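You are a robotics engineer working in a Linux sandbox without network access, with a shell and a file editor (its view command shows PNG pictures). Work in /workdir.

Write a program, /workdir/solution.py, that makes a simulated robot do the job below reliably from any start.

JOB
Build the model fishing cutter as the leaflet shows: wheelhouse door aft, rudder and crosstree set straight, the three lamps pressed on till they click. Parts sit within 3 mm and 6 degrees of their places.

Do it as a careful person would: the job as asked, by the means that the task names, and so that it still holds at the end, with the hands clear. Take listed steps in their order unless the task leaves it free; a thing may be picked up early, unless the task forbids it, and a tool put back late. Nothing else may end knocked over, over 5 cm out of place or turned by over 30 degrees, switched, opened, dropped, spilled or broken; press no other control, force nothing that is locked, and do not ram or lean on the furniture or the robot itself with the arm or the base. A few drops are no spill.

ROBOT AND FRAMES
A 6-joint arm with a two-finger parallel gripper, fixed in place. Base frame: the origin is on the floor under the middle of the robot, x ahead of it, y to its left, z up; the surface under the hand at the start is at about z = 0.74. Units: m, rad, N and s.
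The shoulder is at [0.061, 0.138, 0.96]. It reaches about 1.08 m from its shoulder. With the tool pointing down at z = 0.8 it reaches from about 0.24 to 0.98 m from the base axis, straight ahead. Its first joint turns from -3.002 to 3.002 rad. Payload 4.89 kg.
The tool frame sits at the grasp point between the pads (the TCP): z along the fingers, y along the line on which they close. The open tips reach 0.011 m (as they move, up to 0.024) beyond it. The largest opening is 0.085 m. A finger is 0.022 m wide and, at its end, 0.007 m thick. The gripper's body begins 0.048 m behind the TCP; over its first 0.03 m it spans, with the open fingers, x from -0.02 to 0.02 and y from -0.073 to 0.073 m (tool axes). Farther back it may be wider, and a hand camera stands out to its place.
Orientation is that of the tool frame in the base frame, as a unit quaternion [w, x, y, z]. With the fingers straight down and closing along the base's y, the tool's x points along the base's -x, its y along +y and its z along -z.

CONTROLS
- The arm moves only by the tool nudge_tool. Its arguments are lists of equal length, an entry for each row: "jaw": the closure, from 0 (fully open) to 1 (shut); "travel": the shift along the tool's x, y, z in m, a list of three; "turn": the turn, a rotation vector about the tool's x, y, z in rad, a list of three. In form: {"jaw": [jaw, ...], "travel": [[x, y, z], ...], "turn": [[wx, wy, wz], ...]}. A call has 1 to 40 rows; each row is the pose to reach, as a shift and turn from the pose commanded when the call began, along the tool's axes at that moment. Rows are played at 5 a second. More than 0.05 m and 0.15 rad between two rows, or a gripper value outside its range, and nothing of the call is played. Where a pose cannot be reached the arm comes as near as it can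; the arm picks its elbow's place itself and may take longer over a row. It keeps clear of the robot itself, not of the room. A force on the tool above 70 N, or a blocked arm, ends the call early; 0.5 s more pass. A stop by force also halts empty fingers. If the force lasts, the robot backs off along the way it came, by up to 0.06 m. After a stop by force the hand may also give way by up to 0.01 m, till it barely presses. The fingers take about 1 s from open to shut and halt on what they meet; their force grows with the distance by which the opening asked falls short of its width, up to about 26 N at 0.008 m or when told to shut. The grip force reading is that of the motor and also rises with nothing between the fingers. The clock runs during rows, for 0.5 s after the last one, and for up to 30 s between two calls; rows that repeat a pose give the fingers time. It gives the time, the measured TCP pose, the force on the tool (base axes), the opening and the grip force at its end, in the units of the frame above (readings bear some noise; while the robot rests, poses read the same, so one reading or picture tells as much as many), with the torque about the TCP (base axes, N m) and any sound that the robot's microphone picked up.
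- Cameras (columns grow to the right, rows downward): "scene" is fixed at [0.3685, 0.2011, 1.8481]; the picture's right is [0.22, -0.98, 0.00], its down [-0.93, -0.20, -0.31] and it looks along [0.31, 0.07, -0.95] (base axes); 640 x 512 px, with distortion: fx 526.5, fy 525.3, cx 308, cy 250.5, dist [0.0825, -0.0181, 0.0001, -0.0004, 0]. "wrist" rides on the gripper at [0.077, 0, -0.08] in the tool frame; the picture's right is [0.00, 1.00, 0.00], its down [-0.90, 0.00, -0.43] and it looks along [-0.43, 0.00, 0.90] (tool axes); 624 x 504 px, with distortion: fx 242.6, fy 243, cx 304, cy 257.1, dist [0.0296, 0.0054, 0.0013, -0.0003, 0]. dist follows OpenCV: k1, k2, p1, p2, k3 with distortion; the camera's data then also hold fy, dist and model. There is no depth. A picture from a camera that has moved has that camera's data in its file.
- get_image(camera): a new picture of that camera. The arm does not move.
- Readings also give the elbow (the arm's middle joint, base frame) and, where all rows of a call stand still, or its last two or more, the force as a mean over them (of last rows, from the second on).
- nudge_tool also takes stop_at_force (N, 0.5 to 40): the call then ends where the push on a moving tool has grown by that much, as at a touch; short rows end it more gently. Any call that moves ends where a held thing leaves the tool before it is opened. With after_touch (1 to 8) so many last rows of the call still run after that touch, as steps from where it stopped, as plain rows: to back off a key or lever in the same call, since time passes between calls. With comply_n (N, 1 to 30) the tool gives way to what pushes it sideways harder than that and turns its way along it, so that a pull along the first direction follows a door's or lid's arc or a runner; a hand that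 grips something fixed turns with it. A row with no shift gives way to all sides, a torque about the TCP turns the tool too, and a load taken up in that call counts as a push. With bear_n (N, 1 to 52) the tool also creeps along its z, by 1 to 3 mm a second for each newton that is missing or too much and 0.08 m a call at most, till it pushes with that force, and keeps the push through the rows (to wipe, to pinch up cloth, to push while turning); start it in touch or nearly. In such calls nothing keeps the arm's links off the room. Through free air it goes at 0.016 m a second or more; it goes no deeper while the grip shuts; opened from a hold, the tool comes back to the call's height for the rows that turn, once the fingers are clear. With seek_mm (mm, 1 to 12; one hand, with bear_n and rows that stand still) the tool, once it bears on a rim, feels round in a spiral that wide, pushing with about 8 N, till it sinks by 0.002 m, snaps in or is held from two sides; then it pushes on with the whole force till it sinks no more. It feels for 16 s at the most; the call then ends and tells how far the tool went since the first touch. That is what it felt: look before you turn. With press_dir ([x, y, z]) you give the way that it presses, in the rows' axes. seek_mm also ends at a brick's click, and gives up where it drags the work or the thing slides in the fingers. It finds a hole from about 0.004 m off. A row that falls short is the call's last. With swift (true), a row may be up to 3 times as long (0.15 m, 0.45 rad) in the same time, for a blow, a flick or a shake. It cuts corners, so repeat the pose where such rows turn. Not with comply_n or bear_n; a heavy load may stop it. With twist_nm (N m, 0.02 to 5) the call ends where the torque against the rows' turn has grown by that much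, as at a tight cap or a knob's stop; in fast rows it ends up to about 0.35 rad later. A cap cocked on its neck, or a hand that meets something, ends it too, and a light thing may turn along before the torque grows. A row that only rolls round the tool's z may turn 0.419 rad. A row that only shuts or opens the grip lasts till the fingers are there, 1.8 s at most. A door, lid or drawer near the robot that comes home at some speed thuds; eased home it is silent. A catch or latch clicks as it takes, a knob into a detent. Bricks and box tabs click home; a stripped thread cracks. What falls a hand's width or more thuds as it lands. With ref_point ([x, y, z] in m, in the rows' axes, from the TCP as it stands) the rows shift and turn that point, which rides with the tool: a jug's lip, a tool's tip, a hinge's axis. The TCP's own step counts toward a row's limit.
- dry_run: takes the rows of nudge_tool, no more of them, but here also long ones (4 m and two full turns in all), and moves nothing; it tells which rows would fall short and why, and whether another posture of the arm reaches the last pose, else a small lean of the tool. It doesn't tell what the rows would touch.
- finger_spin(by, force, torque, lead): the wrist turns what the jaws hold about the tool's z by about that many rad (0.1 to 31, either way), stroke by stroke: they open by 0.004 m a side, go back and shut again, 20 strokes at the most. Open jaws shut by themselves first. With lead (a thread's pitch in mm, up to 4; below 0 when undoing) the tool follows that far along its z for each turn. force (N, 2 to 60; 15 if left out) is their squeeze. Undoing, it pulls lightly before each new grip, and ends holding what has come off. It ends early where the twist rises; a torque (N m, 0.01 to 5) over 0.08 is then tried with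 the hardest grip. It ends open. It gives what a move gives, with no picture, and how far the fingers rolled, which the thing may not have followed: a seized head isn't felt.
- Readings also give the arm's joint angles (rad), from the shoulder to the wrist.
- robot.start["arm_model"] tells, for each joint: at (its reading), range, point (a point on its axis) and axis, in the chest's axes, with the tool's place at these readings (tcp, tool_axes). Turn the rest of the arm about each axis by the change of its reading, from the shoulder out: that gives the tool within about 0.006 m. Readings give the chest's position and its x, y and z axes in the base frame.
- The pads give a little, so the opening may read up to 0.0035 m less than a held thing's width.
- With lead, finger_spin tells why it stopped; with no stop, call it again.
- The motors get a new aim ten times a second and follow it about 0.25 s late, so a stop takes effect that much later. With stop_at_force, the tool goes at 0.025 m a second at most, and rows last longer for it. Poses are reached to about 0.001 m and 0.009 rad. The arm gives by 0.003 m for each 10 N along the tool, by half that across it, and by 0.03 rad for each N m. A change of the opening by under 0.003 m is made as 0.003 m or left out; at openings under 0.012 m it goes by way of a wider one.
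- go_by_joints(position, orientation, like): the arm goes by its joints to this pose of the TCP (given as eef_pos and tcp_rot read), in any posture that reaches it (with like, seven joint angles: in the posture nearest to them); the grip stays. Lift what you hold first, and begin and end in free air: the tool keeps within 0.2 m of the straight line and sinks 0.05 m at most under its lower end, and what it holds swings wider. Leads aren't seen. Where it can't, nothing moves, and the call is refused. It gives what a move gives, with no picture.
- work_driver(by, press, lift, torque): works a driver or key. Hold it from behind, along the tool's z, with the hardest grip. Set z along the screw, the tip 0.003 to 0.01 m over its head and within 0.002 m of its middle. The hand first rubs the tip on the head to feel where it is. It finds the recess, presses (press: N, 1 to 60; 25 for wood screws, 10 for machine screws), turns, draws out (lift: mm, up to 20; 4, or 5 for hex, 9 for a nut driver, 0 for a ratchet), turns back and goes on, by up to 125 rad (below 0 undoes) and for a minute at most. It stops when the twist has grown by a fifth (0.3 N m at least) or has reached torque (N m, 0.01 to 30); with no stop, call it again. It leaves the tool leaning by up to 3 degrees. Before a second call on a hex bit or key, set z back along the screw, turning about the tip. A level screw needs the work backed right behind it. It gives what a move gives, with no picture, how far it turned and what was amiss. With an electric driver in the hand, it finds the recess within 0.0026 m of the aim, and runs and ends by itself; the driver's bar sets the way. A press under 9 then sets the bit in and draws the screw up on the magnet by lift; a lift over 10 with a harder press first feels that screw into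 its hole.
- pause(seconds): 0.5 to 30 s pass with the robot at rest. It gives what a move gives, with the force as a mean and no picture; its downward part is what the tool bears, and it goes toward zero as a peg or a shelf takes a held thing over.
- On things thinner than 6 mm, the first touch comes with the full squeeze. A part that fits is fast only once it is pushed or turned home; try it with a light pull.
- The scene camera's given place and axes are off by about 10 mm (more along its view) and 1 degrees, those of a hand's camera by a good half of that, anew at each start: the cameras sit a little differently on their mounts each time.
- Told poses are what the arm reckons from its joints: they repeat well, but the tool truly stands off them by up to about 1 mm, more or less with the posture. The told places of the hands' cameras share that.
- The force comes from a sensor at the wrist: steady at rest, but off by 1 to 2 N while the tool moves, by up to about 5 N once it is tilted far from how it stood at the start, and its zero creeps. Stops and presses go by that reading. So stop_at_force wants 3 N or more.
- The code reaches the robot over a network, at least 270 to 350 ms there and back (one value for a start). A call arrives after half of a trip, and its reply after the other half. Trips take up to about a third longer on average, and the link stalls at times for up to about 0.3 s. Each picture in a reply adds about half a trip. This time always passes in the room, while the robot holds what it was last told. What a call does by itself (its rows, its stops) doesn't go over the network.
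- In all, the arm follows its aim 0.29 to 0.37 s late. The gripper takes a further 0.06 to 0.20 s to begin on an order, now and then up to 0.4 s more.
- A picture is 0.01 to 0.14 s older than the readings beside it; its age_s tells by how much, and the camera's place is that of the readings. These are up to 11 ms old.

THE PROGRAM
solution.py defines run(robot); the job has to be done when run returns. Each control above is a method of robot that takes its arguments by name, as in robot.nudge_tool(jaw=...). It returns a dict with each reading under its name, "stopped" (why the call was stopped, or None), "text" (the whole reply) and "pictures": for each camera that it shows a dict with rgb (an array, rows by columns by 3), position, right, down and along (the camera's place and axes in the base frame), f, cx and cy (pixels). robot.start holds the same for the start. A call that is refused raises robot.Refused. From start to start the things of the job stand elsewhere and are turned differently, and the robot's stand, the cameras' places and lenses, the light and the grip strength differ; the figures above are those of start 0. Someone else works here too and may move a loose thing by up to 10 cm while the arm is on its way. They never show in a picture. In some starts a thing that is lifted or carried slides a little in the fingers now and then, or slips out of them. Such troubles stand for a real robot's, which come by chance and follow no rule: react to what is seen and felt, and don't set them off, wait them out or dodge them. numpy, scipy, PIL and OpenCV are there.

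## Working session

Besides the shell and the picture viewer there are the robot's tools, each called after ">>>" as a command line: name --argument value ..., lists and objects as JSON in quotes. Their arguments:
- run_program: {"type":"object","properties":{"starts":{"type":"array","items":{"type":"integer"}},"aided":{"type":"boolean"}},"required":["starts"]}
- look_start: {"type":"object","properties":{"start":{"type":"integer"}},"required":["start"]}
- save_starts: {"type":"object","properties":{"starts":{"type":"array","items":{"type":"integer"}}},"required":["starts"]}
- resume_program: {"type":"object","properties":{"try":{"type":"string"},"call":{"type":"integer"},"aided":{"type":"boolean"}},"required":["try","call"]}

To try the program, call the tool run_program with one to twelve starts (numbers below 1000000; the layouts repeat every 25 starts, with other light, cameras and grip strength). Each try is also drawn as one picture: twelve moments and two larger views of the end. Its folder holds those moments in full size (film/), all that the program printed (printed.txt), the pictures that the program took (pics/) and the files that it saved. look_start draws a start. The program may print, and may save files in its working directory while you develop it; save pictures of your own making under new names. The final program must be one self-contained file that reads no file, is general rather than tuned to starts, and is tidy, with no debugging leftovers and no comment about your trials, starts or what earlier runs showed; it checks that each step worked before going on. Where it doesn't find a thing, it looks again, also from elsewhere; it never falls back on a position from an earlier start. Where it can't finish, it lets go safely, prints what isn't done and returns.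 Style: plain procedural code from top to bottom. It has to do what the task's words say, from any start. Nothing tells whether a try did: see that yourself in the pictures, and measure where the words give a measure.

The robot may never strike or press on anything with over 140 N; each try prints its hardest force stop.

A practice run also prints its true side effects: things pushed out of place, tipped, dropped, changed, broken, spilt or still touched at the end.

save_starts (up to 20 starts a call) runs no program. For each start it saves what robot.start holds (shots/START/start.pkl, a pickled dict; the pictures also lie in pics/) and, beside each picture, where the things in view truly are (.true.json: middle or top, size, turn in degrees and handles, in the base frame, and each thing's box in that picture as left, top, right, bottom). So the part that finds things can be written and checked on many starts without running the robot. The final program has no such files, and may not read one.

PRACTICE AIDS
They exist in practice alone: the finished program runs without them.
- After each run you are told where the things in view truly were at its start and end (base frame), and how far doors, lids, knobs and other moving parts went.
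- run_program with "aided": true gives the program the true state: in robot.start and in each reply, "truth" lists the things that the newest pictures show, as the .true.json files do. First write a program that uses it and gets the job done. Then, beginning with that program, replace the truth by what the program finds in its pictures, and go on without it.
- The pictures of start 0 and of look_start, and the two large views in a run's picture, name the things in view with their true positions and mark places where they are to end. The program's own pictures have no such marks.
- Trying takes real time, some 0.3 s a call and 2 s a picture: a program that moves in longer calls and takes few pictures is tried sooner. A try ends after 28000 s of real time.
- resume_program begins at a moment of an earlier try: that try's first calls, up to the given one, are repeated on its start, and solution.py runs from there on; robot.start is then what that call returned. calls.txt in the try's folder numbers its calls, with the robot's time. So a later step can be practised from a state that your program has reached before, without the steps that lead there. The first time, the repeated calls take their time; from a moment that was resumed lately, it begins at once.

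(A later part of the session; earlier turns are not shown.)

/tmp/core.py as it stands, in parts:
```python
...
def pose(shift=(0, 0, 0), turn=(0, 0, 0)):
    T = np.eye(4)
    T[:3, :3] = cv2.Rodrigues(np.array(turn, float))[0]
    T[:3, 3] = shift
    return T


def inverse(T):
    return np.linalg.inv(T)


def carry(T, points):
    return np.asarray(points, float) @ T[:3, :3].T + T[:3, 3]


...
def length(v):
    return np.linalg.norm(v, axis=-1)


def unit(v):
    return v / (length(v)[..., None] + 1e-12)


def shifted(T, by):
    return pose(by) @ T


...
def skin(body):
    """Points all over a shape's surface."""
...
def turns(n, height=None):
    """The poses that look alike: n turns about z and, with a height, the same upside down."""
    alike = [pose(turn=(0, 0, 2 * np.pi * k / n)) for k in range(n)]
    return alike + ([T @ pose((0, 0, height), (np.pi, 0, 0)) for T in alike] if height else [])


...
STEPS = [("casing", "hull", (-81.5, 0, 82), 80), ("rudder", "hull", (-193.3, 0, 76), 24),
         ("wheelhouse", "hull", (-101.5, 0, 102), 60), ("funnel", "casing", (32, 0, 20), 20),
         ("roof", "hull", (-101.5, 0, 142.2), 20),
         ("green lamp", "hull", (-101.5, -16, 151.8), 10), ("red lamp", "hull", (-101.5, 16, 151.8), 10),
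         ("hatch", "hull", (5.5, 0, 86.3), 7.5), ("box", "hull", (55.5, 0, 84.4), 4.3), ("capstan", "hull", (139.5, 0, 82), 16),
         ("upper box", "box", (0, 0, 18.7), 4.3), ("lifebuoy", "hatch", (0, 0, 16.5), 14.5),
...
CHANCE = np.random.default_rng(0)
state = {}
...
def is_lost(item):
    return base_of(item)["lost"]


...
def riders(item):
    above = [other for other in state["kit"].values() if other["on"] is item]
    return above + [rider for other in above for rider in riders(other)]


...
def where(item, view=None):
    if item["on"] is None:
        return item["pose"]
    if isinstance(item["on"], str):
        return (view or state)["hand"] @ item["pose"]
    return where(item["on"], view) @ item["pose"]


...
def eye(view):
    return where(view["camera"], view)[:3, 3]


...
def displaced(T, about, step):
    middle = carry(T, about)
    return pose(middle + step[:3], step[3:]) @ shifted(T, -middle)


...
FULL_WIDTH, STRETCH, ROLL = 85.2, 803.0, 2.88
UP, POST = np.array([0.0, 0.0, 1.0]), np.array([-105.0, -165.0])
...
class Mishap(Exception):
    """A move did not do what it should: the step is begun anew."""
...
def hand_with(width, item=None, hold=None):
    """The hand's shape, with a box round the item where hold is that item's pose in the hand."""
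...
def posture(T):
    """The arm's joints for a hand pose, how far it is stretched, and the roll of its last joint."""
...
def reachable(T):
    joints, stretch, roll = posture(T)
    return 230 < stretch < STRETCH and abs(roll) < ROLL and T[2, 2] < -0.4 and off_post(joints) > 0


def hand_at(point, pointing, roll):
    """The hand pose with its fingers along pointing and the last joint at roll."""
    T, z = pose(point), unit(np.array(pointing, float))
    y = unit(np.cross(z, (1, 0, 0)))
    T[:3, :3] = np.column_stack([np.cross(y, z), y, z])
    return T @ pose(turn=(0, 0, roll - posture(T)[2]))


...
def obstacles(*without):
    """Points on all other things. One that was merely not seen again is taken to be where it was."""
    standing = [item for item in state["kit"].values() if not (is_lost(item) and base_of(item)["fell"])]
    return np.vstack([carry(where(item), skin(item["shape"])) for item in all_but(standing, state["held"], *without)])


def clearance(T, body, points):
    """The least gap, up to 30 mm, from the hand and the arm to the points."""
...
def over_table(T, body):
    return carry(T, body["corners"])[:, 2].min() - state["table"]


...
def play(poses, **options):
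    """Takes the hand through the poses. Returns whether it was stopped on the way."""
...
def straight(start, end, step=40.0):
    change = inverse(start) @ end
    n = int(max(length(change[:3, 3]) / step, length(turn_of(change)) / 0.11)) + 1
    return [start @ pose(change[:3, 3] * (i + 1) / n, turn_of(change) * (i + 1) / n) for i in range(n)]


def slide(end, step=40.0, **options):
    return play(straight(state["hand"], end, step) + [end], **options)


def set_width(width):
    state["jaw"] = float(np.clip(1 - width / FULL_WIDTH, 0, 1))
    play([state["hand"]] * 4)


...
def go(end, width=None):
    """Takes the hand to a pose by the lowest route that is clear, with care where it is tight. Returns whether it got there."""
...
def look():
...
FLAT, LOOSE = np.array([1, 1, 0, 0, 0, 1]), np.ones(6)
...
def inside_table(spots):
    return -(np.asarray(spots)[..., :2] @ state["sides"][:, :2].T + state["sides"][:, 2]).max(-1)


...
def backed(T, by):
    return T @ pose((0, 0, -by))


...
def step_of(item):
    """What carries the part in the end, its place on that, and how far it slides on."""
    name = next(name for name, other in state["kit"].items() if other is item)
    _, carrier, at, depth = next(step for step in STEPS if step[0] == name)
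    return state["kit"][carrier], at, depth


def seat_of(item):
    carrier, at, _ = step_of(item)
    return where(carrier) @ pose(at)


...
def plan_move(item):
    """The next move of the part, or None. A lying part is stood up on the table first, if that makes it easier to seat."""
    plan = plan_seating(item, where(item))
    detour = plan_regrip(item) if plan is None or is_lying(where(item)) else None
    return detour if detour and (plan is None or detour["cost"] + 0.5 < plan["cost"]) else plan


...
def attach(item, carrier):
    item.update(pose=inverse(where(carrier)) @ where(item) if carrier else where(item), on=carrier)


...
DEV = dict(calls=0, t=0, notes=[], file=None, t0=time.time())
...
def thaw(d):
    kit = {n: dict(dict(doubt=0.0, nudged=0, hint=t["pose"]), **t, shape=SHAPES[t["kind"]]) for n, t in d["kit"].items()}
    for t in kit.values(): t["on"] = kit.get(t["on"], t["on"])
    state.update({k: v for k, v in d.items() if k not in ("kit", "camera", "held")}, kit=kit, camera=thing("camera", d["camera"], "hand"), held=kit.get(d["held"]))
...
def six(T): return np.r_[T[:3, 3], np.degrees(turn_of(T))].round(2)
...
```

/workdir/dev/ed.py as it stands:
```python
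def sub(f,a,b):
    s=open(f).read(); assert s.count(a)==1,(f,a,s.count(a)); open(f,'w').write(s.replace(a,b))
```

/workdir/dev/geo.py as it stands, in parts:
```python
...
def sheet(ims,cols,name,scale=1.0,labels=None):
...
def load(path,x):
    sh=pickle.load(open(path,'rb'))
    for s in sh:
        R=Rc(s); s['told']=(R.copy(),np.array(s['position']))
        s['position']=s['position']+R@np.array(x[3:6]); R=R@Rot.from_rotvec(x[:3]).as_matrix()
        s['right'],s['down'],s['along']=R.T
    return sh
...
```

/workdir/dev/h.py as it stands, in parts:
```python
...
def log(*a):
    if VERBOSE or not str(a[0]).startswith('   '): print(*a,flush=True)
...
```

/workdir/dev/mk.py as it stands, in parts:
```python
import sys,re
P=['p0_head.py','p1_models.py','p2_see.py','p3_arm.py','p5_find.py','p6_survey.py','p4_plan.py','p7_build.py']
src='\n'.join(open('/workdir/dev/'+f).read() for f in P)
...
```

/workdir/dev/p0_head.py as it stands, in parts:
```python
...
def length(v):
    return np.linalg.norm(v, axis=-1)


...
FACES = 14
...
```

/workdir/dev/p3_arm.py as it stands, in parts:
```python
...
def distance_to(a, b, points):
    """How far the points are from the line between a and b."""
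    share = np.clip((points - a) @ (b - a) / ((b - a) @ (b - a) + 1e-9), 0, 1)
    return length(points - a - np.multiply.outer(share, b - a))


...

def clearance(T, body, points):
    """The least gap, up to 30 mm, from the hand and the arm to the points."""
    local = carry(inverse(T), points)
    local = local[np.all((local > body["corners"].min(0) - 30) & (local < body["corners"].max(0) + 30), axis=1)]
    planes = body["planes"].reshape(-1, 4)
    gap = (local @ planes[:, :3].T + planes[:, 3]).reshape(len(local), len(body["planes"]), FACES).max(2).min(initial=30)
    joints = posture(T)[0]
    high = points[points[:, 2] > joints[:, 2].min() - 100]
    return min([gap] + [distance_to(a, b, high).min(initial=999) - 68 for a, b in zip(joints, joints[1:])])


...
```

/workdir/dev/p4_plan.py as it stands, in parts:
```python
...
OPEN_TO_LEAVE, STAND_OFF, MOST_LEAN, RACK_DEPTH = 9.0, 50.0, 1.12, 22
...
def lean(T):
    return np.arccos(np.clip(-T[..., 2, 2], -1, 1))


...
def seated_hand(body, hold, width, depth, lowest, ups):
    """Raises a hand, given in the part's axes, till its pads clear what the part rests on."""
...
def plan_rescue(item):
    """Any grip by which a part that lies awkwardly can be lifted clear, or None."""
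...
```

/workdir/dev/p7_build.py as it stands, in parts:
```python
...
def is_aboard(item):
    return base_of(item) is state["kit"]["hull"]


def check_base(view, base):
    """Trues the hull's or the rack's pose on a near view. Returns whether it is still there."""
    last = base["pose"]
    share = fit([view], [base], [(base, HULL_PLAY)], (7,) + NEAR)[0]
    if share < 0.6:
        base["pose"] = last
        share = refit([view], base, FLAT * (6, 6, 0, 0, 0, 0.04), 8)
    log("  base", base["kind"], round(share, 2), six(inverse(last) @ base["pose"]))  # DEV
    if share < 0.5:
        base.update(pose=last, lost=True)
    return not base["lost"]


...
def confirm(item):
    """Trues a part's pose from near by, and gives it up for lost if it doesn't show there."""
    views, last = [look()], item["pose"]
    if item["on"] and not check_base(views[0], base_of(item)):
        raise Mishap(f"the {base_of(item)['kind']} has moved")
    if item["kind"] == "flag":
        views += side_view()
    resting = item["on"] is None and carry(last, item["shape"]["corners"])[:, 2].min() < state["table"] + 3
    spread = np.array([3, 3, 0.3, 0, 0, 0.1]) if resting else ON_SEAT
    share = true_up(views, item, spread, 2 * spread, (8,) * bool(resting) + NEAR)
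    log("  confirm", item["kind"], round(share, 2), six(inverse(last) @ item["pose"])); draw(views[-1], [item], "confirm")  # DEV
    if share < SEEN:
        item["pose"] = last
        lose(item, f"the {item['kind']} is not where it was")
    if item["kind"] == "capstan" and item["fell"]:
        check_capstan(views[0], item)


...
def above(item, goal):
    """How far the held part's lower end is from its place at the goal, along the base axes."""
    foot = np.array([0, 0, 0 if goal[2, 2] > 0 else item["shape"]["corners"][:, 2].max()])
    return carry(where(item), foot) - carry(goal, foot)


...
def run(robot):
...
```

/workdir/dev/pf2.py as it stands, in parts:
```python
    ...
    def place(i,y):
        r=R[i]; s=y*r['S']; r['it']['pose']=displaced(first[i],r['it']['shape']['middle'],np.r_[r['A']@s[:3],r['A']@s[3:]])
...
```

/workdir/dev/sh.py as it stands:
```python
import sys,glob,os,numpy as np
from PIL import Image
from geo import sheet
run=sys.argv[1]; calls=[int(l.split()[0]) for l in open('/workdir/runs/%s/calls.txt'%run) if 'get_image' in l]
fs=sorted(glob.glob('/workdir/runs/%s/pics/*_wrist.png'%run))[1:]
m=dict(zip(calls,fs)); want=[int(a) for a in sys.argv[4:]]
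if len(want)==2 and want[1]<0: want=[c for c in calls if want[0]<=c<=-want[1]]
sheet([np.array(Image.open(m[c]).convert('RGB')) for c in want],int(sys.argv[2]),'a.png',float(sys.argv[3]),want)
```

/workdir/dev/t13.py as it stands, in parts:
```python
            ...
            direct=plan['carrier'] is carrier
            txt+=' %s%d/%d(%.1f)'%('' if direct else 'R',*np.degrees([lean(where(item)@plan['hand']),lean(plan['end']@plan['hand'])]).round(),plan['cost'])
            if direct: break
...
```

View /workdir/v/a.png

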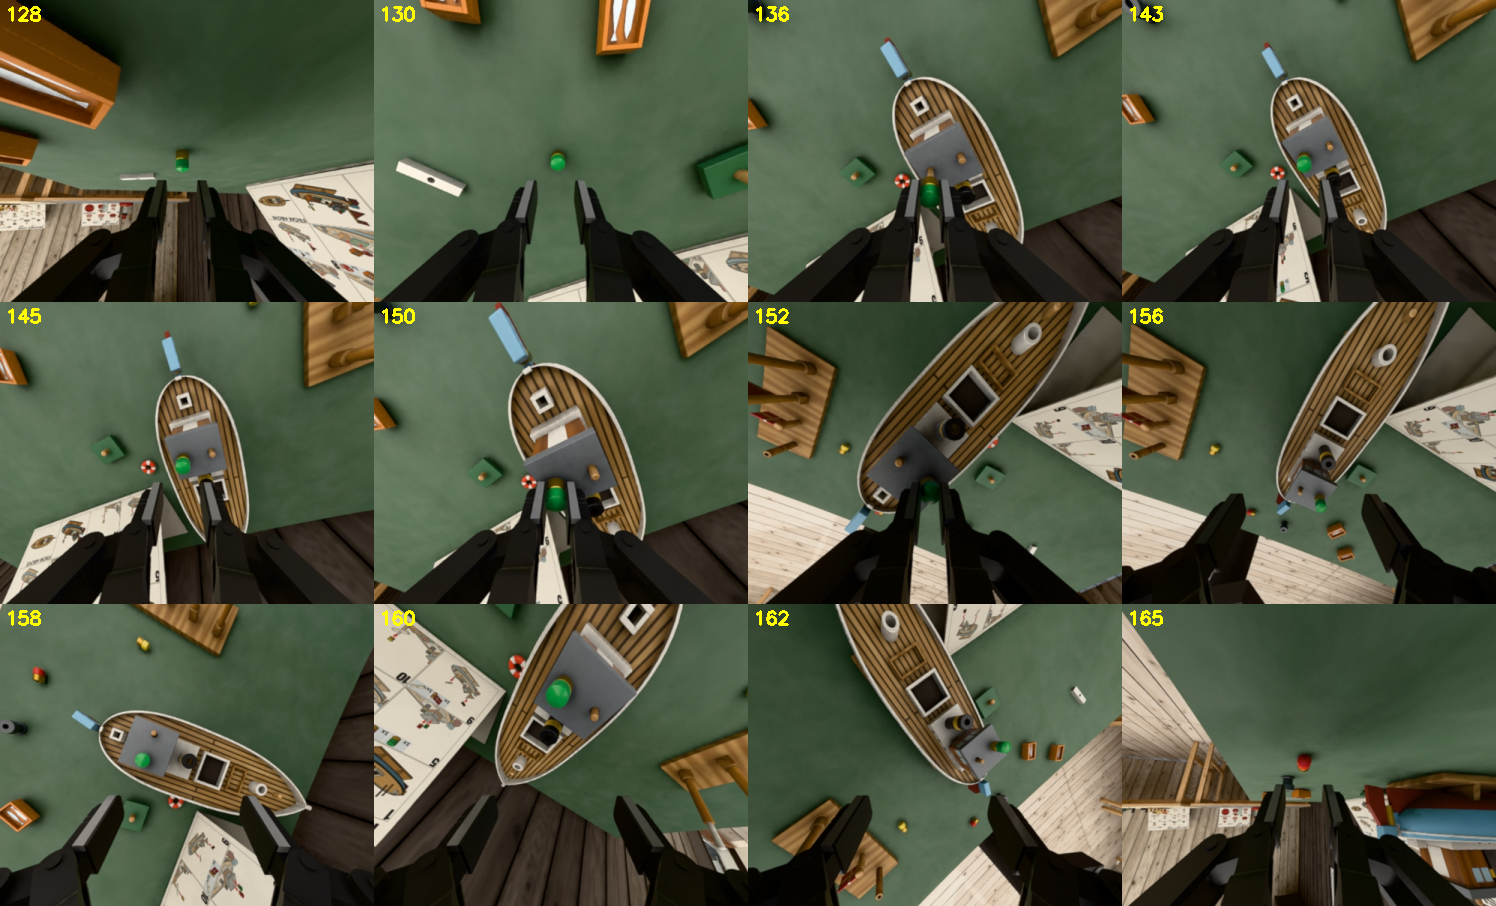

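```bash
cd /workdir/dev; python sh.py 025_start16 3 0.8 340 380 408 425 440 456 472 489 446; cat > t52.py <<'E'
exec(open('h.py').read())
thaw(pickle.load(open('/tmp/state14.pkl','rb')))
K=state['kit']
for name,*_ in STEPS[:6]:
    item=K[name]; item.update(pose=seat_of(item),on=None); attach(item,step_of(item)[0])
it=K['red lamp']; print(six(where(it)), where(it)[:3,2], carry(inverse(where(K['hull'])),where(it)[:3,3]))
pts=obstacles(it)
for pitch in range(-70,71,10):
  for side in turns(2):
    z=where(it)[:3,2]; y=unit(np.cross(UP,z)); p=-UP*np.cos(np.radians(pitch))+z*np.sin(np.radians(pitch))
    T=pose(carry(where(it),(0,0,17.5))); T[:3,:3]=np.column_stack([np.cross(y,p),y,p]); T=T@side; T=backed(T,16)
    j,st,ro=posture(T); W=backed(T,50); U=shifted(T,UP*35)
    print(pitch,round(st),round(ro,2),[reachable(x) for x in (T,W,U)],[round(clearance(x,hand_with(30),pts)) for x in (T,W,U)],round(over_table(T,hand_with(14)),1))
E
python t52.py
```

```text
[ 788.38 -670.41  747.83  -73.58   95.35  119.45] [-0.5047  0.8633 -0.    ] [-151.044   172.4249    7.0513]
-70 731 -3.07 [np.False_, np.False_, np.False_] [-42, -57, -40] -18.8
-70 731 0.08 [np.False_, np.False_, np.False_] [-42, -57, -40] -57.5
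-60 720 -3.03 [np.False_, np.False_, np.False_] [-39, -39, -15] -6.7
-60 720 0.11 [np.True_, np.True_, np.True_] [-39, -39, -15] -36.6
-50 721 -3.01 [np.False_, np.False_, np.False_] [-21, -15, -7] -6.8
-50 721 0.13 [np.True_, np.True_, np.True_] [-21, -24, -8] -14.3
-40 732 -2.99 [np.False_, np.False_, np.False_] [-11, -6, -5] -6.4
-40 732 0.15 [np.True_, np.True_, np.True_] [-11, -24, -10] -6.4
-30 754 -2.98 [np.False_, np.False_, np.False_] [-28, 7, -10] -5.7
-30 754 0.17 [np.True_, np.True_, np.True_] [-28, -12, -10] -5.7
-20 785 -2.97 [np.False_, np.False_, np.False_] [-25, 23, 9] -4.6
-20 785 0.17 [np.True_, np.True_, np.True_] [-25, 5, 0] -4.6
-10 823 -2.97 [np.False_, np.False_, np.False_] [5, 30, 28] -3.1
-10 823 0.17 [np.False_, np.False_, np.False_] [0, 21, 17] -3.1
0 865 -2.98 [np.False_, np.False_, np.False_] [30, 30, 30] -1.3
0 865 0.16 [np.False_, np.False_, np.False_] [9, 30, 30] -1.3
10 911 -2.99 [np.False_, np.False_, np.False_] [30, 30, 30] -3.1
10 911 0.16 [np.False_, np.False_, np.False_] [22, 30, 30] -3.1
20 957 -3.0 [np.False_, np.False_, np.False_] [30, 30, 30] -4.6
20 957 0.14 [np.False_, np.False_, np.False_] [30, 30, 30] -4.6
30 1004 -3.02 [np.False_, np.False_, np.False_] [30, 30, 30] -5.7
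30 1004 0.13 [np.False_, np.False_, np.False_] [30, 30, 30] -5.7
40 1049 -3.03 [np.False_, np.False_, np.False_] [30, 30, 30] -6.4
40 1049 0.11 [np.False_, np.False_, np.False_] [30, 30, 30] -6.4
50 1091 -3.05 [np.False_, np.False_, np.False_] [28, 30, 30] -14.3
50 1091 0.09 [np.False_, np.False_, np.False_] [28, 30, 30] -6.8
60 1130 -3.07 [np.False_, np.False_, np.False_] [5, -14, 21] -36.6
60 1130 0.07 [np.False_, np.False_, np.False_] [5, -14, 21] -6.7
70 1165 -3.1 [np.False_, np.False_, np.False_] [-25, -31, -16] -57.5
70 1165 0.05 [np.False_, np.False_, np.False_] [-25, -31, -16] -18.8
```

View /workdir/v/a.png

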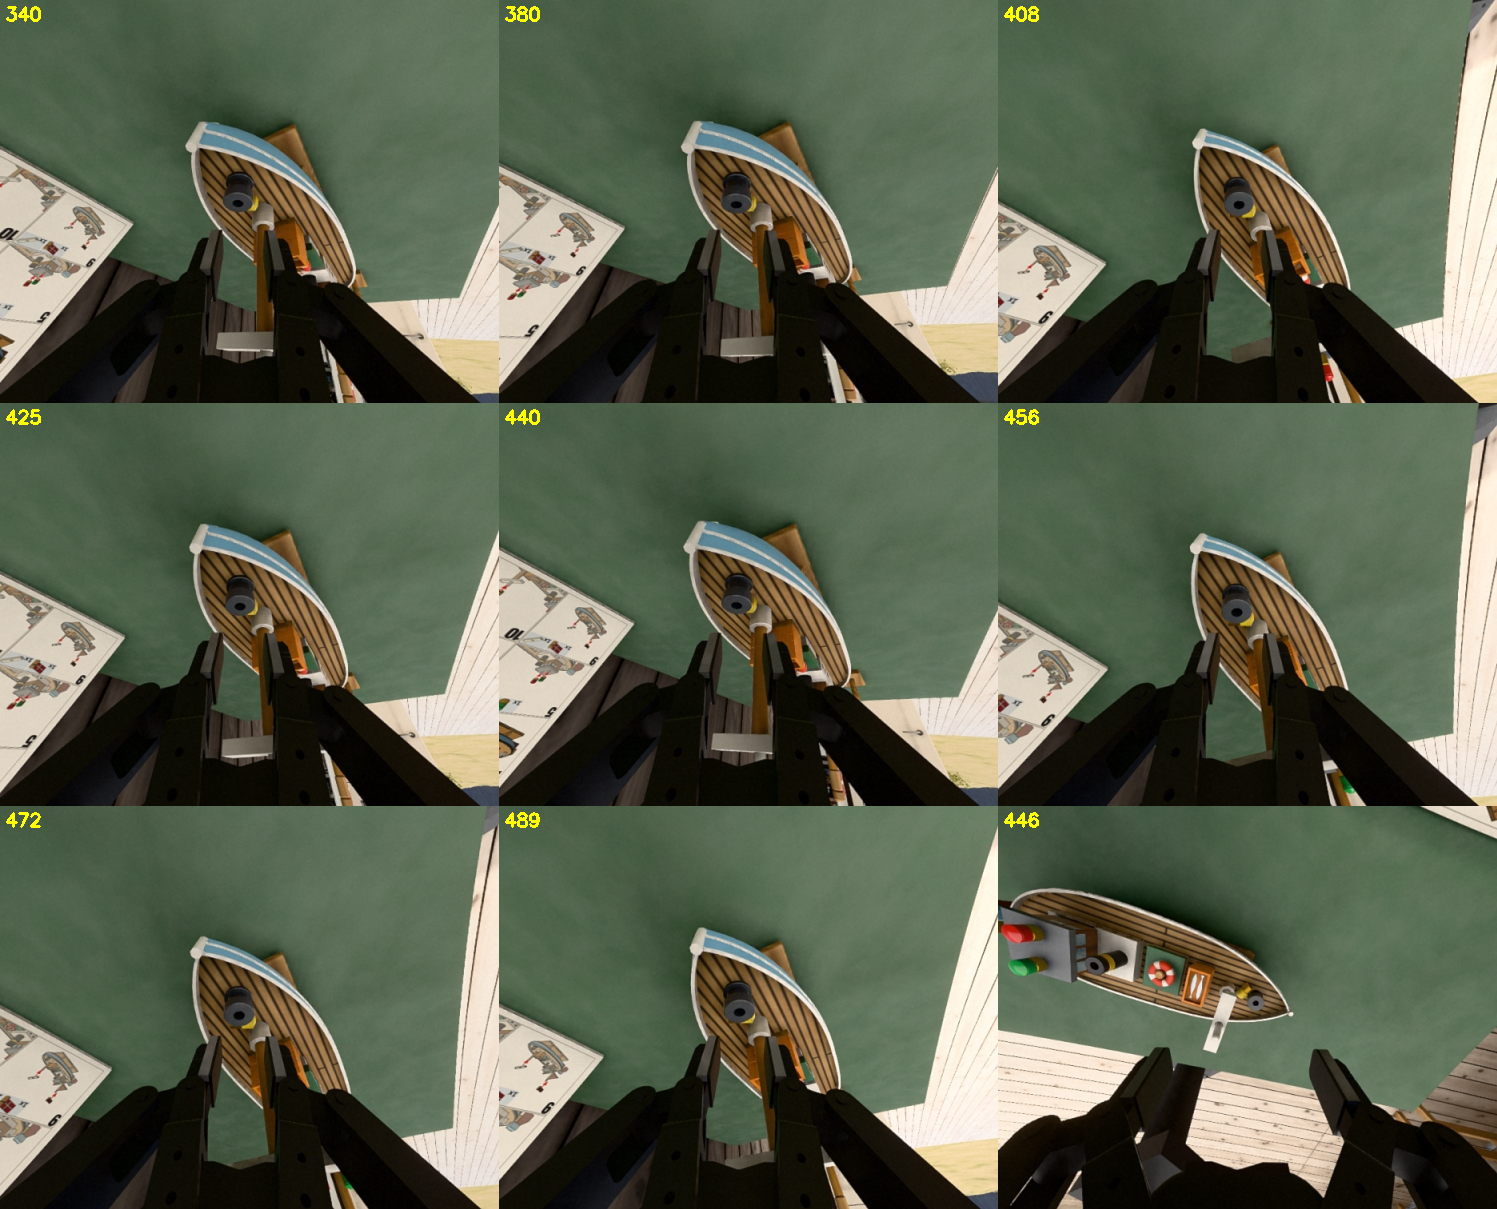

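```bash
cd /workdir; cp -r dev dev_bak3; cd dev; cat ed.py; sed -n 255,400p p7_build.py; cat > t53.py <<'E'
exec(open('h.py').read())
import cProfile,pstats
thaw(pickle.load(open('/tmp/state14.pkl','rb')))
K=state['kit']
for name,*_ in STEPS[:6]:
    item=K[name]; item.update(pose=seat_of(item),on=None); attach(item,step_of(item)[0])
print(len(obstacles()))
cProfile.run("print(plan_move(K['red lamp'])); plan_move(K['yellow lamp'])",'/tmp/prof'); pstats.Stats('/tmp/prof').sort_stats('cumtime').print_stats(22)
E
python t53.py | cut -c1-150
```

```text
def sub(f,a,b):
    s=open(f).read(); assert s.count(a)==1,(f,a,s.count(a)); open(f,'w').write(s.replace(a,b))
        if push_home(item, goal(), depth) if carrier else lower(item, goal(), 0) < 12:
            let_go(item, carrier, goal())
            return True
        slide(shifted(state["hand"], UP * max(depth + 10 - above(item, goal())[2], 5)), 4)
    return False


def back_off():
    slide(drawn_in(shifted(state["hand"], UP * 30)), 10)


def set_aside(item):
    """Puts the held part down: back in the rack, or on a free spot of the table."""
    hand, item["doubt"] = inverse(item["pose"]), item["doubt"] + 1
    if item["kind"] in RACKED and put(item, state["kit"]["rack"], RACKED[item["kind"]], RACK_DEPTH):
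        return
    spots, points = free_spots(item, 3), obstacles()
    for rest in sorted(rests(item["kind"]), key=lambda T: -T[2, 2]):
        places = upright_holds(np.vstack([T @ np.array(ALIKE[item["kind"]]) for T in on_table(spots, rest)]), hand)
        place = best_end(places, hand, state["grip"], OPEN_TO_LEAVE, 20, points)[1]
        if place is not None and put(item, None, place, 0):
            return
    spot = hand_at(np.r_[spots[0], state["table"]], -UP, 0)
    go(shifted(spot, UP * (40 - over_table(spot, hand_with(state["width"], item, item["pose"])))))
    slide(shifted(state["hand"], -UP * 50), 2, stop_at_force=4)
    item.update(pose=where(item), on=None, lost=True, fell=True)
    state["held"] = None
    set_width(state["grip"] + 30)
    slide(backed(state["hand"], 70), 12)


def press(item):
    """Presses a lamp down with the shut fingertips."""
    top, points = carry(where(item), (0, 0, 23.7)), obstacles(item)
    out = unit((top - state["shoulder"]) * (1, 1, 0))
    for tilt, roll in itertools.product((0, 0.2, 0.4, 0.6), (0, 0.8, -0.8, 1.6, -1.6)):
        T = backed(hand_at(top, tilt * out - UP, roll), tip_reach(0))
        if reachable(shifted(T, UP * 30)) and clearance(shifted(T, -UP * 3), hand_with(0), points) > 1.5:
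            if go(shifted(T, UP * 30), 0) and not slide(shifted(T, UP * 7), 4, stop_at_force=4):
                state["sounds"] = ""
                if slide(shifted(T, -UP * 6), 1, stop_at_force=4):
                    slide(shifted(state["hand"], -UP * 22), 1, stop_at_force=35)
                log("  pressed", state["hand"][:3, 3] - T[:3, 3], state["sounds"])  # DEV
                item["clicked"] = "snap" in state["sounds"]
            slide(backed(T, STAND_OFF), 8)
            return confirm(item)


def nudge(item):
    """Grips a part that is on its seat but not right, sets it straight and pushes it home. Returns whether there was room."""
    carrier, _, depth = step_of(item)
    plan = plan_hold(item, where(item), [seat_of(item)], 0, True)
    log_plan(item, plan, "nudge")  # DEV
    if plan:
        seat = inverse(where(carrier)) @ plan["end"]
        take(item, plan)
        item["nudged"] += 1
        goal = where(carrier) @ seat
        slide(shifted(goal, UP * max(above(item, goal)[2], 1)) @ inverse(item["pose"]), 2, stop_at_force=10)
        push_home(item, goal, depth)
        let_go(item, carrier, goal)
    return bool(plan)


def move(item):
    """Takes the part to its seat, or to a place from which it can be taken there."""
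    plan = plan_move(item)
    log_plan(item, plan, plan and plan["carrier"] and plan["carrier"]["kind"])  # DEV
    hold, stood_on = plan or plan_rescue(item), item["on"]
    if hold is None:
        lose(item, f"there is no room to grip the {item['kind']}")
    log("  hold", round(hold["width"], 1), six(hold["hand"]))  # DEV
    take(item, hold)
    if plan:
        lift(item, stood_on)
    else:
        slide(backed(state["hand"], STAND_OFF), 6)
    if not (plan and put(item, plan["carrier"], plan["seat"], plan["depth"])):
        set_aside(item)
        lose(item, f"the {item['kind']} was set aside")


def fit_part(item):
    """Brings one part to its seat, and begins anew after each mishap. Returns whether it got there."""
    carrier, _, depth = step_of(item)
    pushes = 0
    for attempt in range(14):
        log("==", item["kind"], "attempt", attempt); snapshot(item)  # DEV
        try:
            search([carrier, item])
            sideways, height, tilt, twist = off_seat(item)
            log("  off seat", np.round([sideways, height, tilt, twist], 2), item["clicked"])  # DEV
            if not (sideways < 4 and tilt < 0.2 and -4 < height < depth - 1):
                move(item)
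                continue
            attach(item, carrier)
            if "lamp" in item["kind"]:
                if item["clicked"] or pushes > 1 and height < 1.5:
                    return True
                press(item)
            elif sits_right(item):
                return True
            elif pushes > 1 and height > 2.5:
                move(item)
            elif not nudge(item):
                break
            pushes += 1
        except Mishap as mishap:
            log("!! mishap:", mishap)  # DEV
            item["doubt"] += 0.5
            back_off()
    return is_aboard(item)


# ---------------------------------------------------------------- the job


def inspect():
    """Looks at the boat from all sides, and trues the poses of the parts on it."""
    hull = state["kit"]["hull"]
    views = look_round(carry(hull["pose"], (-120, 0, 130)), 230) + look_round(carry(hull["pose"], (80, 0, 130)), 230)
    fit(views, [hull], [(hull, HULL_PLAY)])
    for item in riders(hull):
        # A box hardly shows under another, and it is right if that one is.
        last, showing = item["pose"], [] if item["kind"] == "box" and riders(item) else best_views(views, item, 4)
        share = true_up(showing, item, ON_SEAT, ON_SEAT * (1, 1, 1, 1, 1, 4)) if showing else 1
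        log(" inspect", item["kind"], len(showing), round(share, 2), np.round(off_seat(item), 2))  # DEV
        if share < 0.38:
            item.update(pose=where(item["on"]) @ last, on=None, lost=True, fell=True)


def not_right(names):
    parts = ((name, state["kit"][name]) for name in names)
    return [name for name, item in parts
            if not (is_aboard(item) and sits_right(item, 1.2) and (item["clicked"] or "lamp" not in name))]


def build(names):
    """Fits these parts in their order, then looks the boat over and mends what is amiss."""
    for _ in range(3):
        for name in not_right(names):
            if not fit_part(state["kit"][name]):
                raise GiveUp(f"the {name} would not go in its place")
        inspect()
        if not not_right(names):
            return
28008
None
Sat Dec 26 04:24:48 2026    /tmp/prof

         4949879 function calls (4948919 primitive calls) in 11.242 seconds

   Ordered by: cumulative time
   List reduced from 216 to 22 due to restriction <22>

   ncalls  tottime  percall  cumtime  percall filename:lineno(function)
        1    0.000    0.000   11.242   11.242 {built-in method builtins.exec}
        1    0.000    0.000   11.242   11.242 <string>:1(<module>)
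        2    0.000    0.000   11.242    5.621 /tmp/core.py:1284(plan_move)
       46    0.062    0.001   11.209    0.244 /tmp/core.py:1184(plan_hold)
        2    0.001    0.001   10.928    5.464 /tmp/core.py:1236(plan_regrip)
     1133    0.042    0.000   10.677    0.009 /tmp/core.py:1159(best_end)
     2568    1.399    0.001    8.130    0.003 /tmp/core.py:607(clearance)
    31500    1.395    0.000    4.126    0.000 /tmp/core.py:565(distance_to)
   140338    3.185    0.000    3.185    0.000 {method 'reduce' of 'numpy.ufunc' objects}
    12621    0.410    0.000    2.504    0.000 /tmp/core.py:551(posture)
    94645    0.076    0.000    2.154    0.000 /tmp/core.py:41(length)
     4108    0.004    0.000    1.992    0.000 {built-in method builtins.all}
    12051    0.006    0.000    1.984    0.000 /tmp/core.py:1165(<genexpr>)
     8119    0.014    0.000    1.978    0.000 /tmp/core.py:576(reachable)
       20    0.001    0.000    1.495    0.075 /tmp/core.py:1226(plan_seating)
    31500    0.765    0.000    0.765    0.000 {method 'outer' of 'numpy.ufunc' objects}
     9419    0.661    0.000    0.666    0.000 /tmp/core.py:25(carry)
```

```bash
cd /workdir/dev; python - <<'E'
from ed import sub
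sub('p0_head.py','''    return np.linalg.norm(v, axis=-1)''','''    return np.sqrt(np.einsum("...i,...i", v, v))''')
sub('p3_arm.py','''def clearance(T, body, points):
    """The least gap, up to 30 mm, from the hand and the arm to the points."""
    local = carry(inverse(T), points)
    local = local[np.all((local > body["corners"].min(0) - 30) & (local < body["corners"].max(0) + 30), axis=1)]
    planes = body["planes"].reshape(-1, 4)
    gap = (local @ planes[:, :3].T + planes[:, 3]).reshape(len(local), len(body["planes"]), FACES).max(2).min(initial=30)
    joints = posture(T)[0]
    high = points[points[:, 2] > joints[:, 2].min() - 100]
    return min([gap] + [distance_to(a, b, high).min(initial=999) - 68 for a, b in zip(joints, joints[1:])])
''','''def boxed(points, corners, margin):
    """Those of the points that lie within the margin of the box round the corners."""
    return points[cv2.inRange(points[:, None], corners.min(0) - margin, corners.max(0) + margin)[:, 0] > 0] if len(points) else points


def clearance(T, body, points):
    """The least gap, up to 30 mm, from the hand and the arm to the points."""
    local = boxed(carry(inverse(T), boxed(points, carry(T, body["corners"]), 30)), body["corners"], 30)
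    planes = body["planes"].transpose(1, 0, 2).reshape(-1, 4)
    gap = (planes[:, :3] @ local.T + planes[:, 3:]).reshape(FACES, len(body["planes"]), len(local)).max(0).min(initial=30)
    joints = posture(T)[0]
    links = [joints[k:k + 2] for k in range(len(joints) - 1)]
    return min([gap] + [distance_to(*link, boxed(points, link, 98)).min(initial=999) - 68 for link in links])
''')
E
python t53.py | cut -c1-150 | head -24; python - <<'E'
import cv2,numpy as np
p=np.random.rand(20000,3)*1000; lo=np.array([100.2,200.7,300.5]); hi=lo+400.3
for n in (1,2,3,4,5,20000):
    q=np.r_[[lo+1],p[:n-1]]
    try: print(n,(cv2.inRange(q[:,None],lo,hi)[:,0]>0).sum(), np.all((q>lo)&(q<hi),1).sum())
    except Exception as e: print(n,e)
E
```

```text
28008
None
Sat Dec 26 04:25:15 2026    /tmp/prof

         4986557 function calls (4985597 primitive calls) in 5.456 seconds

   Ordered by: cumulative time
   List reduced from 215 to 22 due to restriction <22>

   ncalls  tottime  percall  cumtime  percall filename:lineno(function)
        1    0.000    0.000    5.456    5.456 {built-in method builtins.exec}
        1    0.000    0.000    5.456    5.456 <string>:1(<module>)
        2    0.000    0.000    5.456    2.728 /tmp/core.py:1288(plan_move)
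       46    0.062    0.001    5.422    0.118 /tmp/core.py:1188(plan_hold)
        2    0.001    0.001    5.300    2.650 /tmp/core.py:1240(plan_regrip)
     1133    0.037    0.000    4.884    0.004 /tmp/core.py:1163(best_end)
     2568    0.202    0.000    2.510    0.001 /tmp/core.py:612(clearance)
    12621    0.377    0.000    2.317    0.000 /tmp/core.py:551(posture)
     4108    0.003    0.000    1.857    0.000 {built-in method builtins.all}
    12051    0.006    0.000    1.849    0.000 /tmp/core.py:1169(<genexpr>)
     8119    0.013    0.000    1.843    0.000 /tmp/core.py:576(reachable)
    17976    0.219    0.000    1.361    0.000 /tmp/core.py:607(boxed)
    17293    1.036    0.000    1.036    0.000 {inRange}
1 1 1
2 1 1
3 1 1
4 1 1
5 1 1
20000 1297 1297
```

```bash
cd /workdir/dev; python - <<'E'
import cv2,numpy as np
bad=0
for k in range(4000):
    n=1+k%6; q=np.random.rand(n,3)*1000; lo=np.random.rand(3)*300; hi=lo+700
    bad+=not np.array_equal(cv2.inRange(q[:,None],lo,hi)[:,0]>0, np.all((q>lo)&(q<hi),1))
print(bad)
E
cat >> p4_plan.py <<'E'


# ---------------------------------------------------------------- making room: sliding the boat, shoving a part

EASY_REACH, BOAT_ENDS = 900, [(-200, 0, 0), (140, 0, 0)]


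def range_of(points):
    return length((points - state["shoulder"])[..., :2])


def arm_balls(item):
    """Balls, as middle and radius, round the hand and the arm as they come for a part from above."""
    point = carry(where(item), item["shape"]["middle"])
    out = unit((point - state["shoulder"]) * (1, 1, 0))
    for tilt in np.arange(0, 1.5, 0.1):
        T = hand_at(point, tilt * out - UP, 0)
        joints, stretch, _ = posture(T)
        if stretch < STRETCH - 20:
            break
    hand = carry(T, [(0, 0, -z) for z in (0, 60, 120, 180)])
    return np.c_[np.vstack([hand, joints[3:], np.linspace(joints[3], joints[2], 5)[1:3]]), (35, 55, 85, 75) + (68,) * 5]


def berths(item):
    """Better poses for the boat, best first: both ends in easy reach, and room for the arm at this part and the others."""
    hull = state["kit"]["hull"]
    boat = KDTree(np.vstack([carry(inverse(hull["pose"]) @ where(part), skin(part["shape"])) for part in [hull] + riders(hull)]))
    steps = CHANCE.normal(size=(4000, 6)) * FLAT * (130, 130, 0, 0, 0, 0.7) * np.linspace(0, 1, 4000)[:, None]
    poses = np.array([displaced(hull["pose"], (0, 0, 0), step) for step in steps])
    ends = np.array([carry(T, BOAT_ENDS) for T in poses])
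    cost = (np.maximum(range_of(ends).max(1) - EASY_REACH + 30, 0) / 15) ** 2 + length(steps * (1, 1, 0, 0, 0, 150)) / 70
    cost += 1e3 * ((range_of(ends).min(1) < 430) | (inside_table(ends).min(1) < 20))
    for part in (state["kit"][name] for name, *_ in STEPS):
        if not is_lost(part) and not is_aboard(part):
            balls = arm_balls(part)
            gaps = boat.query((balls[:, :3] - poses[:, None, :3, 3]) @ poses[:, :3, :3], distance_upper_bound=130)[0] - balls[:, 3]
            crowding = (np.maximum(25 - gaps.min(1), 0) / 14) ** 2
            cost += 4 * crowding if part is item else np.maximum(crowding - crowding[0], 0)
    return [poses[i] for i in np.argsort(cost) if cost[i] < cost[0] - 2]


def plan_haul(item):
    """A hold on the boat in its own axes, that hold's width, and the poses along which it slides to a better place. Or None."""
    hull = state["kit"]["hull"]
    start, points = hull["pose"], obstacles(hull, *riders(hull))
    boat = np.vstack([carry(where(part), skin(part["shape"])) for part in [hull] + riders(hull)])
    sides = ConvexHull(carry(inverse(start), boat)[:, :2]).equations
    sides = sides[np.unique((sides[:, :2] * 8).round(), axis=0, return_index=True)[1]]
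    near = points[np.unique((points[:, :2] / 6).round(), axis=0, return_index=True)[1]]

    def gaps(T):
        return (carry(inverse(T), near)[:, :2] @ sides[:, :2].T + sides[:, 2]).max(1)

    # The handle is the hatch's coaming or, once the hatch covers that, the casing.
    x, z, width = (-48, 97, 56) if is_aboard(state["kit"]["hatch"]) else (5.5, 89, 54.2)
    holds = [seated_hand(hull["shape"], pose((x, 0, z)) @ side @ pose(turn=(0, pitch, 0)) @ pose(turn=(np.pi, 0, 0)), width, 5, z - 5, [UP])
             for pitch, side in itertools.product((0, 0.15, -0.15, 0.3, -0.3, 0.45, -0.45), turns(2))]
    opened, least = hand_with(width + OPEN_TO_LEAVE), np.minimum(gaps(start) - 3, 12)
    holds = [hand for hand in holds if hand is not None and all(
        reachable(T) and clearance(T, opened, boat) > 1 for T in (start @ hand, backed(start @ hand, STAND_OFF)))]
    for end in berths(item) if holds else ():
        way = [start] + straight(start, end, 25)
        for hand in holds if all(np.all(gaps(T) > least) for T in way[::-1]) else ():
            if all(reachable(T) and clearance(T, opened, points) > 5 for T in [T @ hand for T in way] + [backed(end @ hand, STAND_OFF)]):
                return hand, width, [start] + straight(start, end, 4)
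    return None
E
python - <<'E'
from ed import sub
sub('p7_build.py','''def move(item):
    """Takes the part to its seat, or to a place from which it can be taken there."""
    plan = plan_move(item)
''','''def haul(item):
    """Slides the boat to where this part can be fitted more easily. Returns whether there is such a place."""
    hull, plan = state["kit"]["hull"], plan_haul(item)
    if plan:
        hand, width, way = plan
        log("!! haul", six(inverse(way[0]) @ way[-1]), six(hand))  # DEV
        if not go(backed(way[0] @ hand, STAND_OFF), width + OPEN_TO_LEAVE) or not check_base(look(), hull):
            raise Mishap("the boat is not where it was")
        way = [hull["pose"] @ inverse(way[0]) @ T for T in way]
        if not slide(way[0] @ hand, 4, stop_at_force=6):
            set_width(0)
            if abs(state["width"] - width) < 3.5:
                play([T @ hand for T in way + way[-1:]], stop_at_force=25)
                hull["pose"] = min(way, key=lambda T: length(carry(T @ hand, 50 * np.eye(3)) - carry(state["hand"], 50 * np.eye(3))).sum())
            set_width(width + OPEN_TO_LEAVE)
        slide(backed(state["hand"], STAND_OFF), 8)
        check_base(look(), hull)
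    return bool(plan)


def is_resting(item):
    return item["on"] is None and over_table(item["pose"], item["shape"]) < 3


def move(item):
    """Takes the part to its seat, or to a place from which it can be taken there."""
    if range_of(seat_of(item)[:3, 3]) > EASY_REACH and haul(item):
        return
    plan = plan_move(item)
    if plan is None and (is_resting(item) or item["on"] is state["kit"]["rack"]) and haul(item):
        return
''')
sub('p7_build.py','''    resting = item["on"] is None and carry(last, item["shape"]["corners"])[:, 2].min() < state["table"] + 3
''','''    resting = is_resting(item)
''')
sub('p7_build.py','''def is_resting(item):
    return item["on"] is None and over_table(item["pose"], item["shape"]) < 3


''','')
sub('p7_build.py','''def check_base(view, base):''','''def is_resting(item):
    return item["on"] is None and over_table(item["pose"], item["shape"]) < 3


def check_base(view, base):''')
E
cat > t54.py <<'E'
exec(open('h.py').read())
import matplotlib
E
python -c "import matplotlib" ; cat > t54.py <<'E'
exec(open('h.py').read())
def picture(label):
    im=np.zeros((500,560,3),np.uint8); f=lambda p:np.c_[(p[:,0]+50)/2.2,-p[:,1]/2.4].astype(int)
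    cv2.polylines(im,[f(state['corners'])],True,(0,120,0))
    c=f(state['shoulder'][None])[0]; cv2.ellipse(im,tuple(map(int,c)),(int(900/2.2),int(900/2.4)),0,0,360,(90,90,90))
    for n,t in state['kit'].items():
        q=f(carry(where(t),skin(t['shape']))); q=q[(q>=0).all(1)&(q<(560,500)).all(1)]
        im[q[:,1],q[:,0]]=(255,200,0) if is_aboard(t) else (255,255,255) if n not in('rack','leaflet') else (120,120,120)
    cv2.putText(im,label,(5,490),0,0.6,(0,255,255),1); return im
def simulate(tag,ims=None):
    out=[]; t0=time.time(); bad=False; hull=state['kit']['hull']
    for name,*_ in STEPS:
        item=state['kit'][name]; carrier,_,depth=step_of(item); txt=name[:8]; direct=False; plan=None
        def hauled():
            p=plan_haul(item)
            if p:
                if ims is not None: ims.append(picture(tag+' before '+name))
                d=six(inverse(p[2][0])@p[2][-1]); hull['pose']=p[2][-1]
                if ims is not None: ims.append(picture('after'))
                return ' HAUL%d,%d,%d>%d'%(d[0],d[1],d[5],range_of(carry(hull['pose'],BOAT_ENDS)).max())
        for k in range(7):
            if range_of(seat_of(item)[:3,3])>EASY_REACH:
                h=hauled(); txt+=h or ' nohaul'
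                if h: continue
            plan=plan_move(item)
            if plan is None:
                h=hauled()
                if h: txt+=' none'+h; continue
                txt+=' NONE rescue %s'%bool(plan_rescue(item)); break
            direct=plan['carrier'] is carrier
            txt+=' %s%d/%d(%.1f)'%('' if direct else 'R',*np.degrees([lean(where(item)@plan['hand']),lean(plan['end']@plan['hand'])]).round(),plan['cost'])
            if direct or k>3 and txt.count(' R')>3: break
            item.update(pose=plan['end'],on=None)
        if not direct: txt+=' FAIL'; bad=True
        item.update(pose=plan['end'] if plan and direct else seat_of(item),on=None); attach(item,carrier)
        if not direct or 'aul' in txt or 'AUL' in txt or plan['cost']>8 or txt.count(' R')>(2 if 'lamp' in name else 1) or len(sys.argv)<5 and ims is not None: out.append(txt)
    print(tag,'BAD' if bad else 'ok',round(time.time()-t0),' | '.join(out),flush=True)
if 't54' in sys.argv[0]:
    ims=[]
    for s in sys.argv[1:]:
        thaw(pickle.load(open('/tmp/state%s.pkl'%s,'rb'))); simulate(s,ims)
    if ims: sheet(ims,4,'h%s.png'%sys.argv[1],0.7)
E
(timeout 550 python t54.py 12 14 > /tmp/a.log 2>&1 & timeout 550 python t54.py 13 16 0 > /tmp/b.log 2>&1; wait); cat /tmp/a.log /tmp/b.log
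```

```text
0
12 BAD 323 casing R15/15(9.7) 0/0(0.8) | rudder 3/0(0.9) | wheelhou 0/0(0.8) | funnel 8/8(0.3) | roof 0/0(0.2) | green la R0/0(7.6) R45/45(4.0) 0/0(0.1) | red lamp R45/45(4.4) 0/0(0.3) | hatch nohaul 15/15(5.6) | box nohaul R0/0(100.6) nohaul R0/0(101.7) nohaul R0/0(101.5) nohaul R0/0(100.6) nohaul R0/0(100.7) FAIL | capstan nohaul R0/0(100.4) nohaul R45/44(104.4) nohaul R1/1(100.8) nohaul R1/1(102.3) nohaul R1/1(106.3) FAIL | upper bo nohaul R0/0(101.1) nohaul R0/0(100.7) nohaul R0/0(100.6) nohaul R0/0(100.2) nohaul R0/0(102.3) FAIL | lifebuoy nohaul 15/15(2.7) | mizzen m 1/0(0.5) | main mas nohaul 45/45(9.3) | flag 3/0(0.6) | crosstre nohaul R0/0(101.4) nohaul R0/0(101.0) nohaul R0/0(101.7) nohaul R0/0(100.5) nohaul R0/0(101.6) FAIL | yellow l nohaul R0/0(9.5) nohaul 45/45(9.5)
14 ok 31 casing 23/23(4.5) | rudder 3/0(1.1) | wheelhou 0/0(0.6) | funnel 0/0(0.1) | roof 0/0(0.7) | green la R0/0(7.7) R45/45(4.2) 0/0(0.1) | red lamp none HAUL230,-33,-17>880 R45/45(4.2) 8/8(0.4) | hatch 0/0(2.0) | box 8/8(0.6) | capstan 8/8(0.3) | upper bo 0/0(1.0) | lifebuoy none HAUL-227,-137,18>756 15/15(2.2) | mizzen m 1/0(0.8) | main mas 8/8(0.3) | flag 3/0(0.9) | crosstre 0/0(0.7) | yellow l R45/45(4.2) 0/0(0.2)
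13 ok 22 casing 0/0(0.8) | rudder HAUL54,4,19>873 3/0(1.1) | wheelhou 8/8(1.7) | funnel 0/0(0.0) | roof 0/0(0.2) | green la R45/45(3.8) 0/0(0.0) | red lamp R0/0(8.5) R45/45(4.0) 0/0(0.1) | hatch 0/0(1.7) | box 8/8(0.6) | capstan 0/0(0.0) | upper bo 0/0(0.8) | lifebuoy 0/0(0.9) | mizzen m 1/0(0.3) | main mas 0/0(0.0) | flag 5/8(0.7) | crosstre 0/0(0.6) | yellow l R45/45(4.0) 0/0(0.2)
16 ok 59 casing 0/0(1.7) | rudder 3/0(1.0) | wheelhou 8/8(0.8) | funnel 0/0(0.1) | roof 0/0(0.7) | green la R45/45(4.0) 0/0(0.1) | red lamp R8/7(13.7) R45/45(4.0) 0/0(0.1) | hatch 23/23(5.7) | box 8/8(1.0) | capstan 0/0(0.1) | upper bo 0/0(0.9) | lifebuoy 8/8(2.2) | mizzen m 6/8(1.1) | main mas 15/15(1.0) | flag 3/0(0.8) | crosstre 15/15(2.4) | yellow l none HAUL4,-34,18>757 R0/0(7.3) R45/45(4.2) 0/0(0.2)
0 ok 22 casing 0/0(1.3) | rudder HAUL33,32,-12>900 5/8(3.4) | wheelhou 0/0(1.0) | funnel 0/0(0.0) | roof 0/0(0.4) | green la R0/0(7.4) R45/45(3.8) 0/0(0.1) | red lamp R7/8(7.5) R45/45(4.1) 0/0(0.1) | hatch 0/0(1.8) | box 15/15(1.5) | capstan 0/0(0.0) | upper bo 0/0(0.7) | lifebuoy 0/0(0.9) | mizzen m 6/8(0.3) | main mas 8/8(0.3) | flag 5/8(0.6) | crosstre 0/0(0.4) | yellow l R45/45(3.9) 0/0(0.2)Traceback (most recent call last):
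  File "<string>", line 1, in <module>
    import matplotlib
ModuleNotFoundError: No module named 'matplotlib'
```

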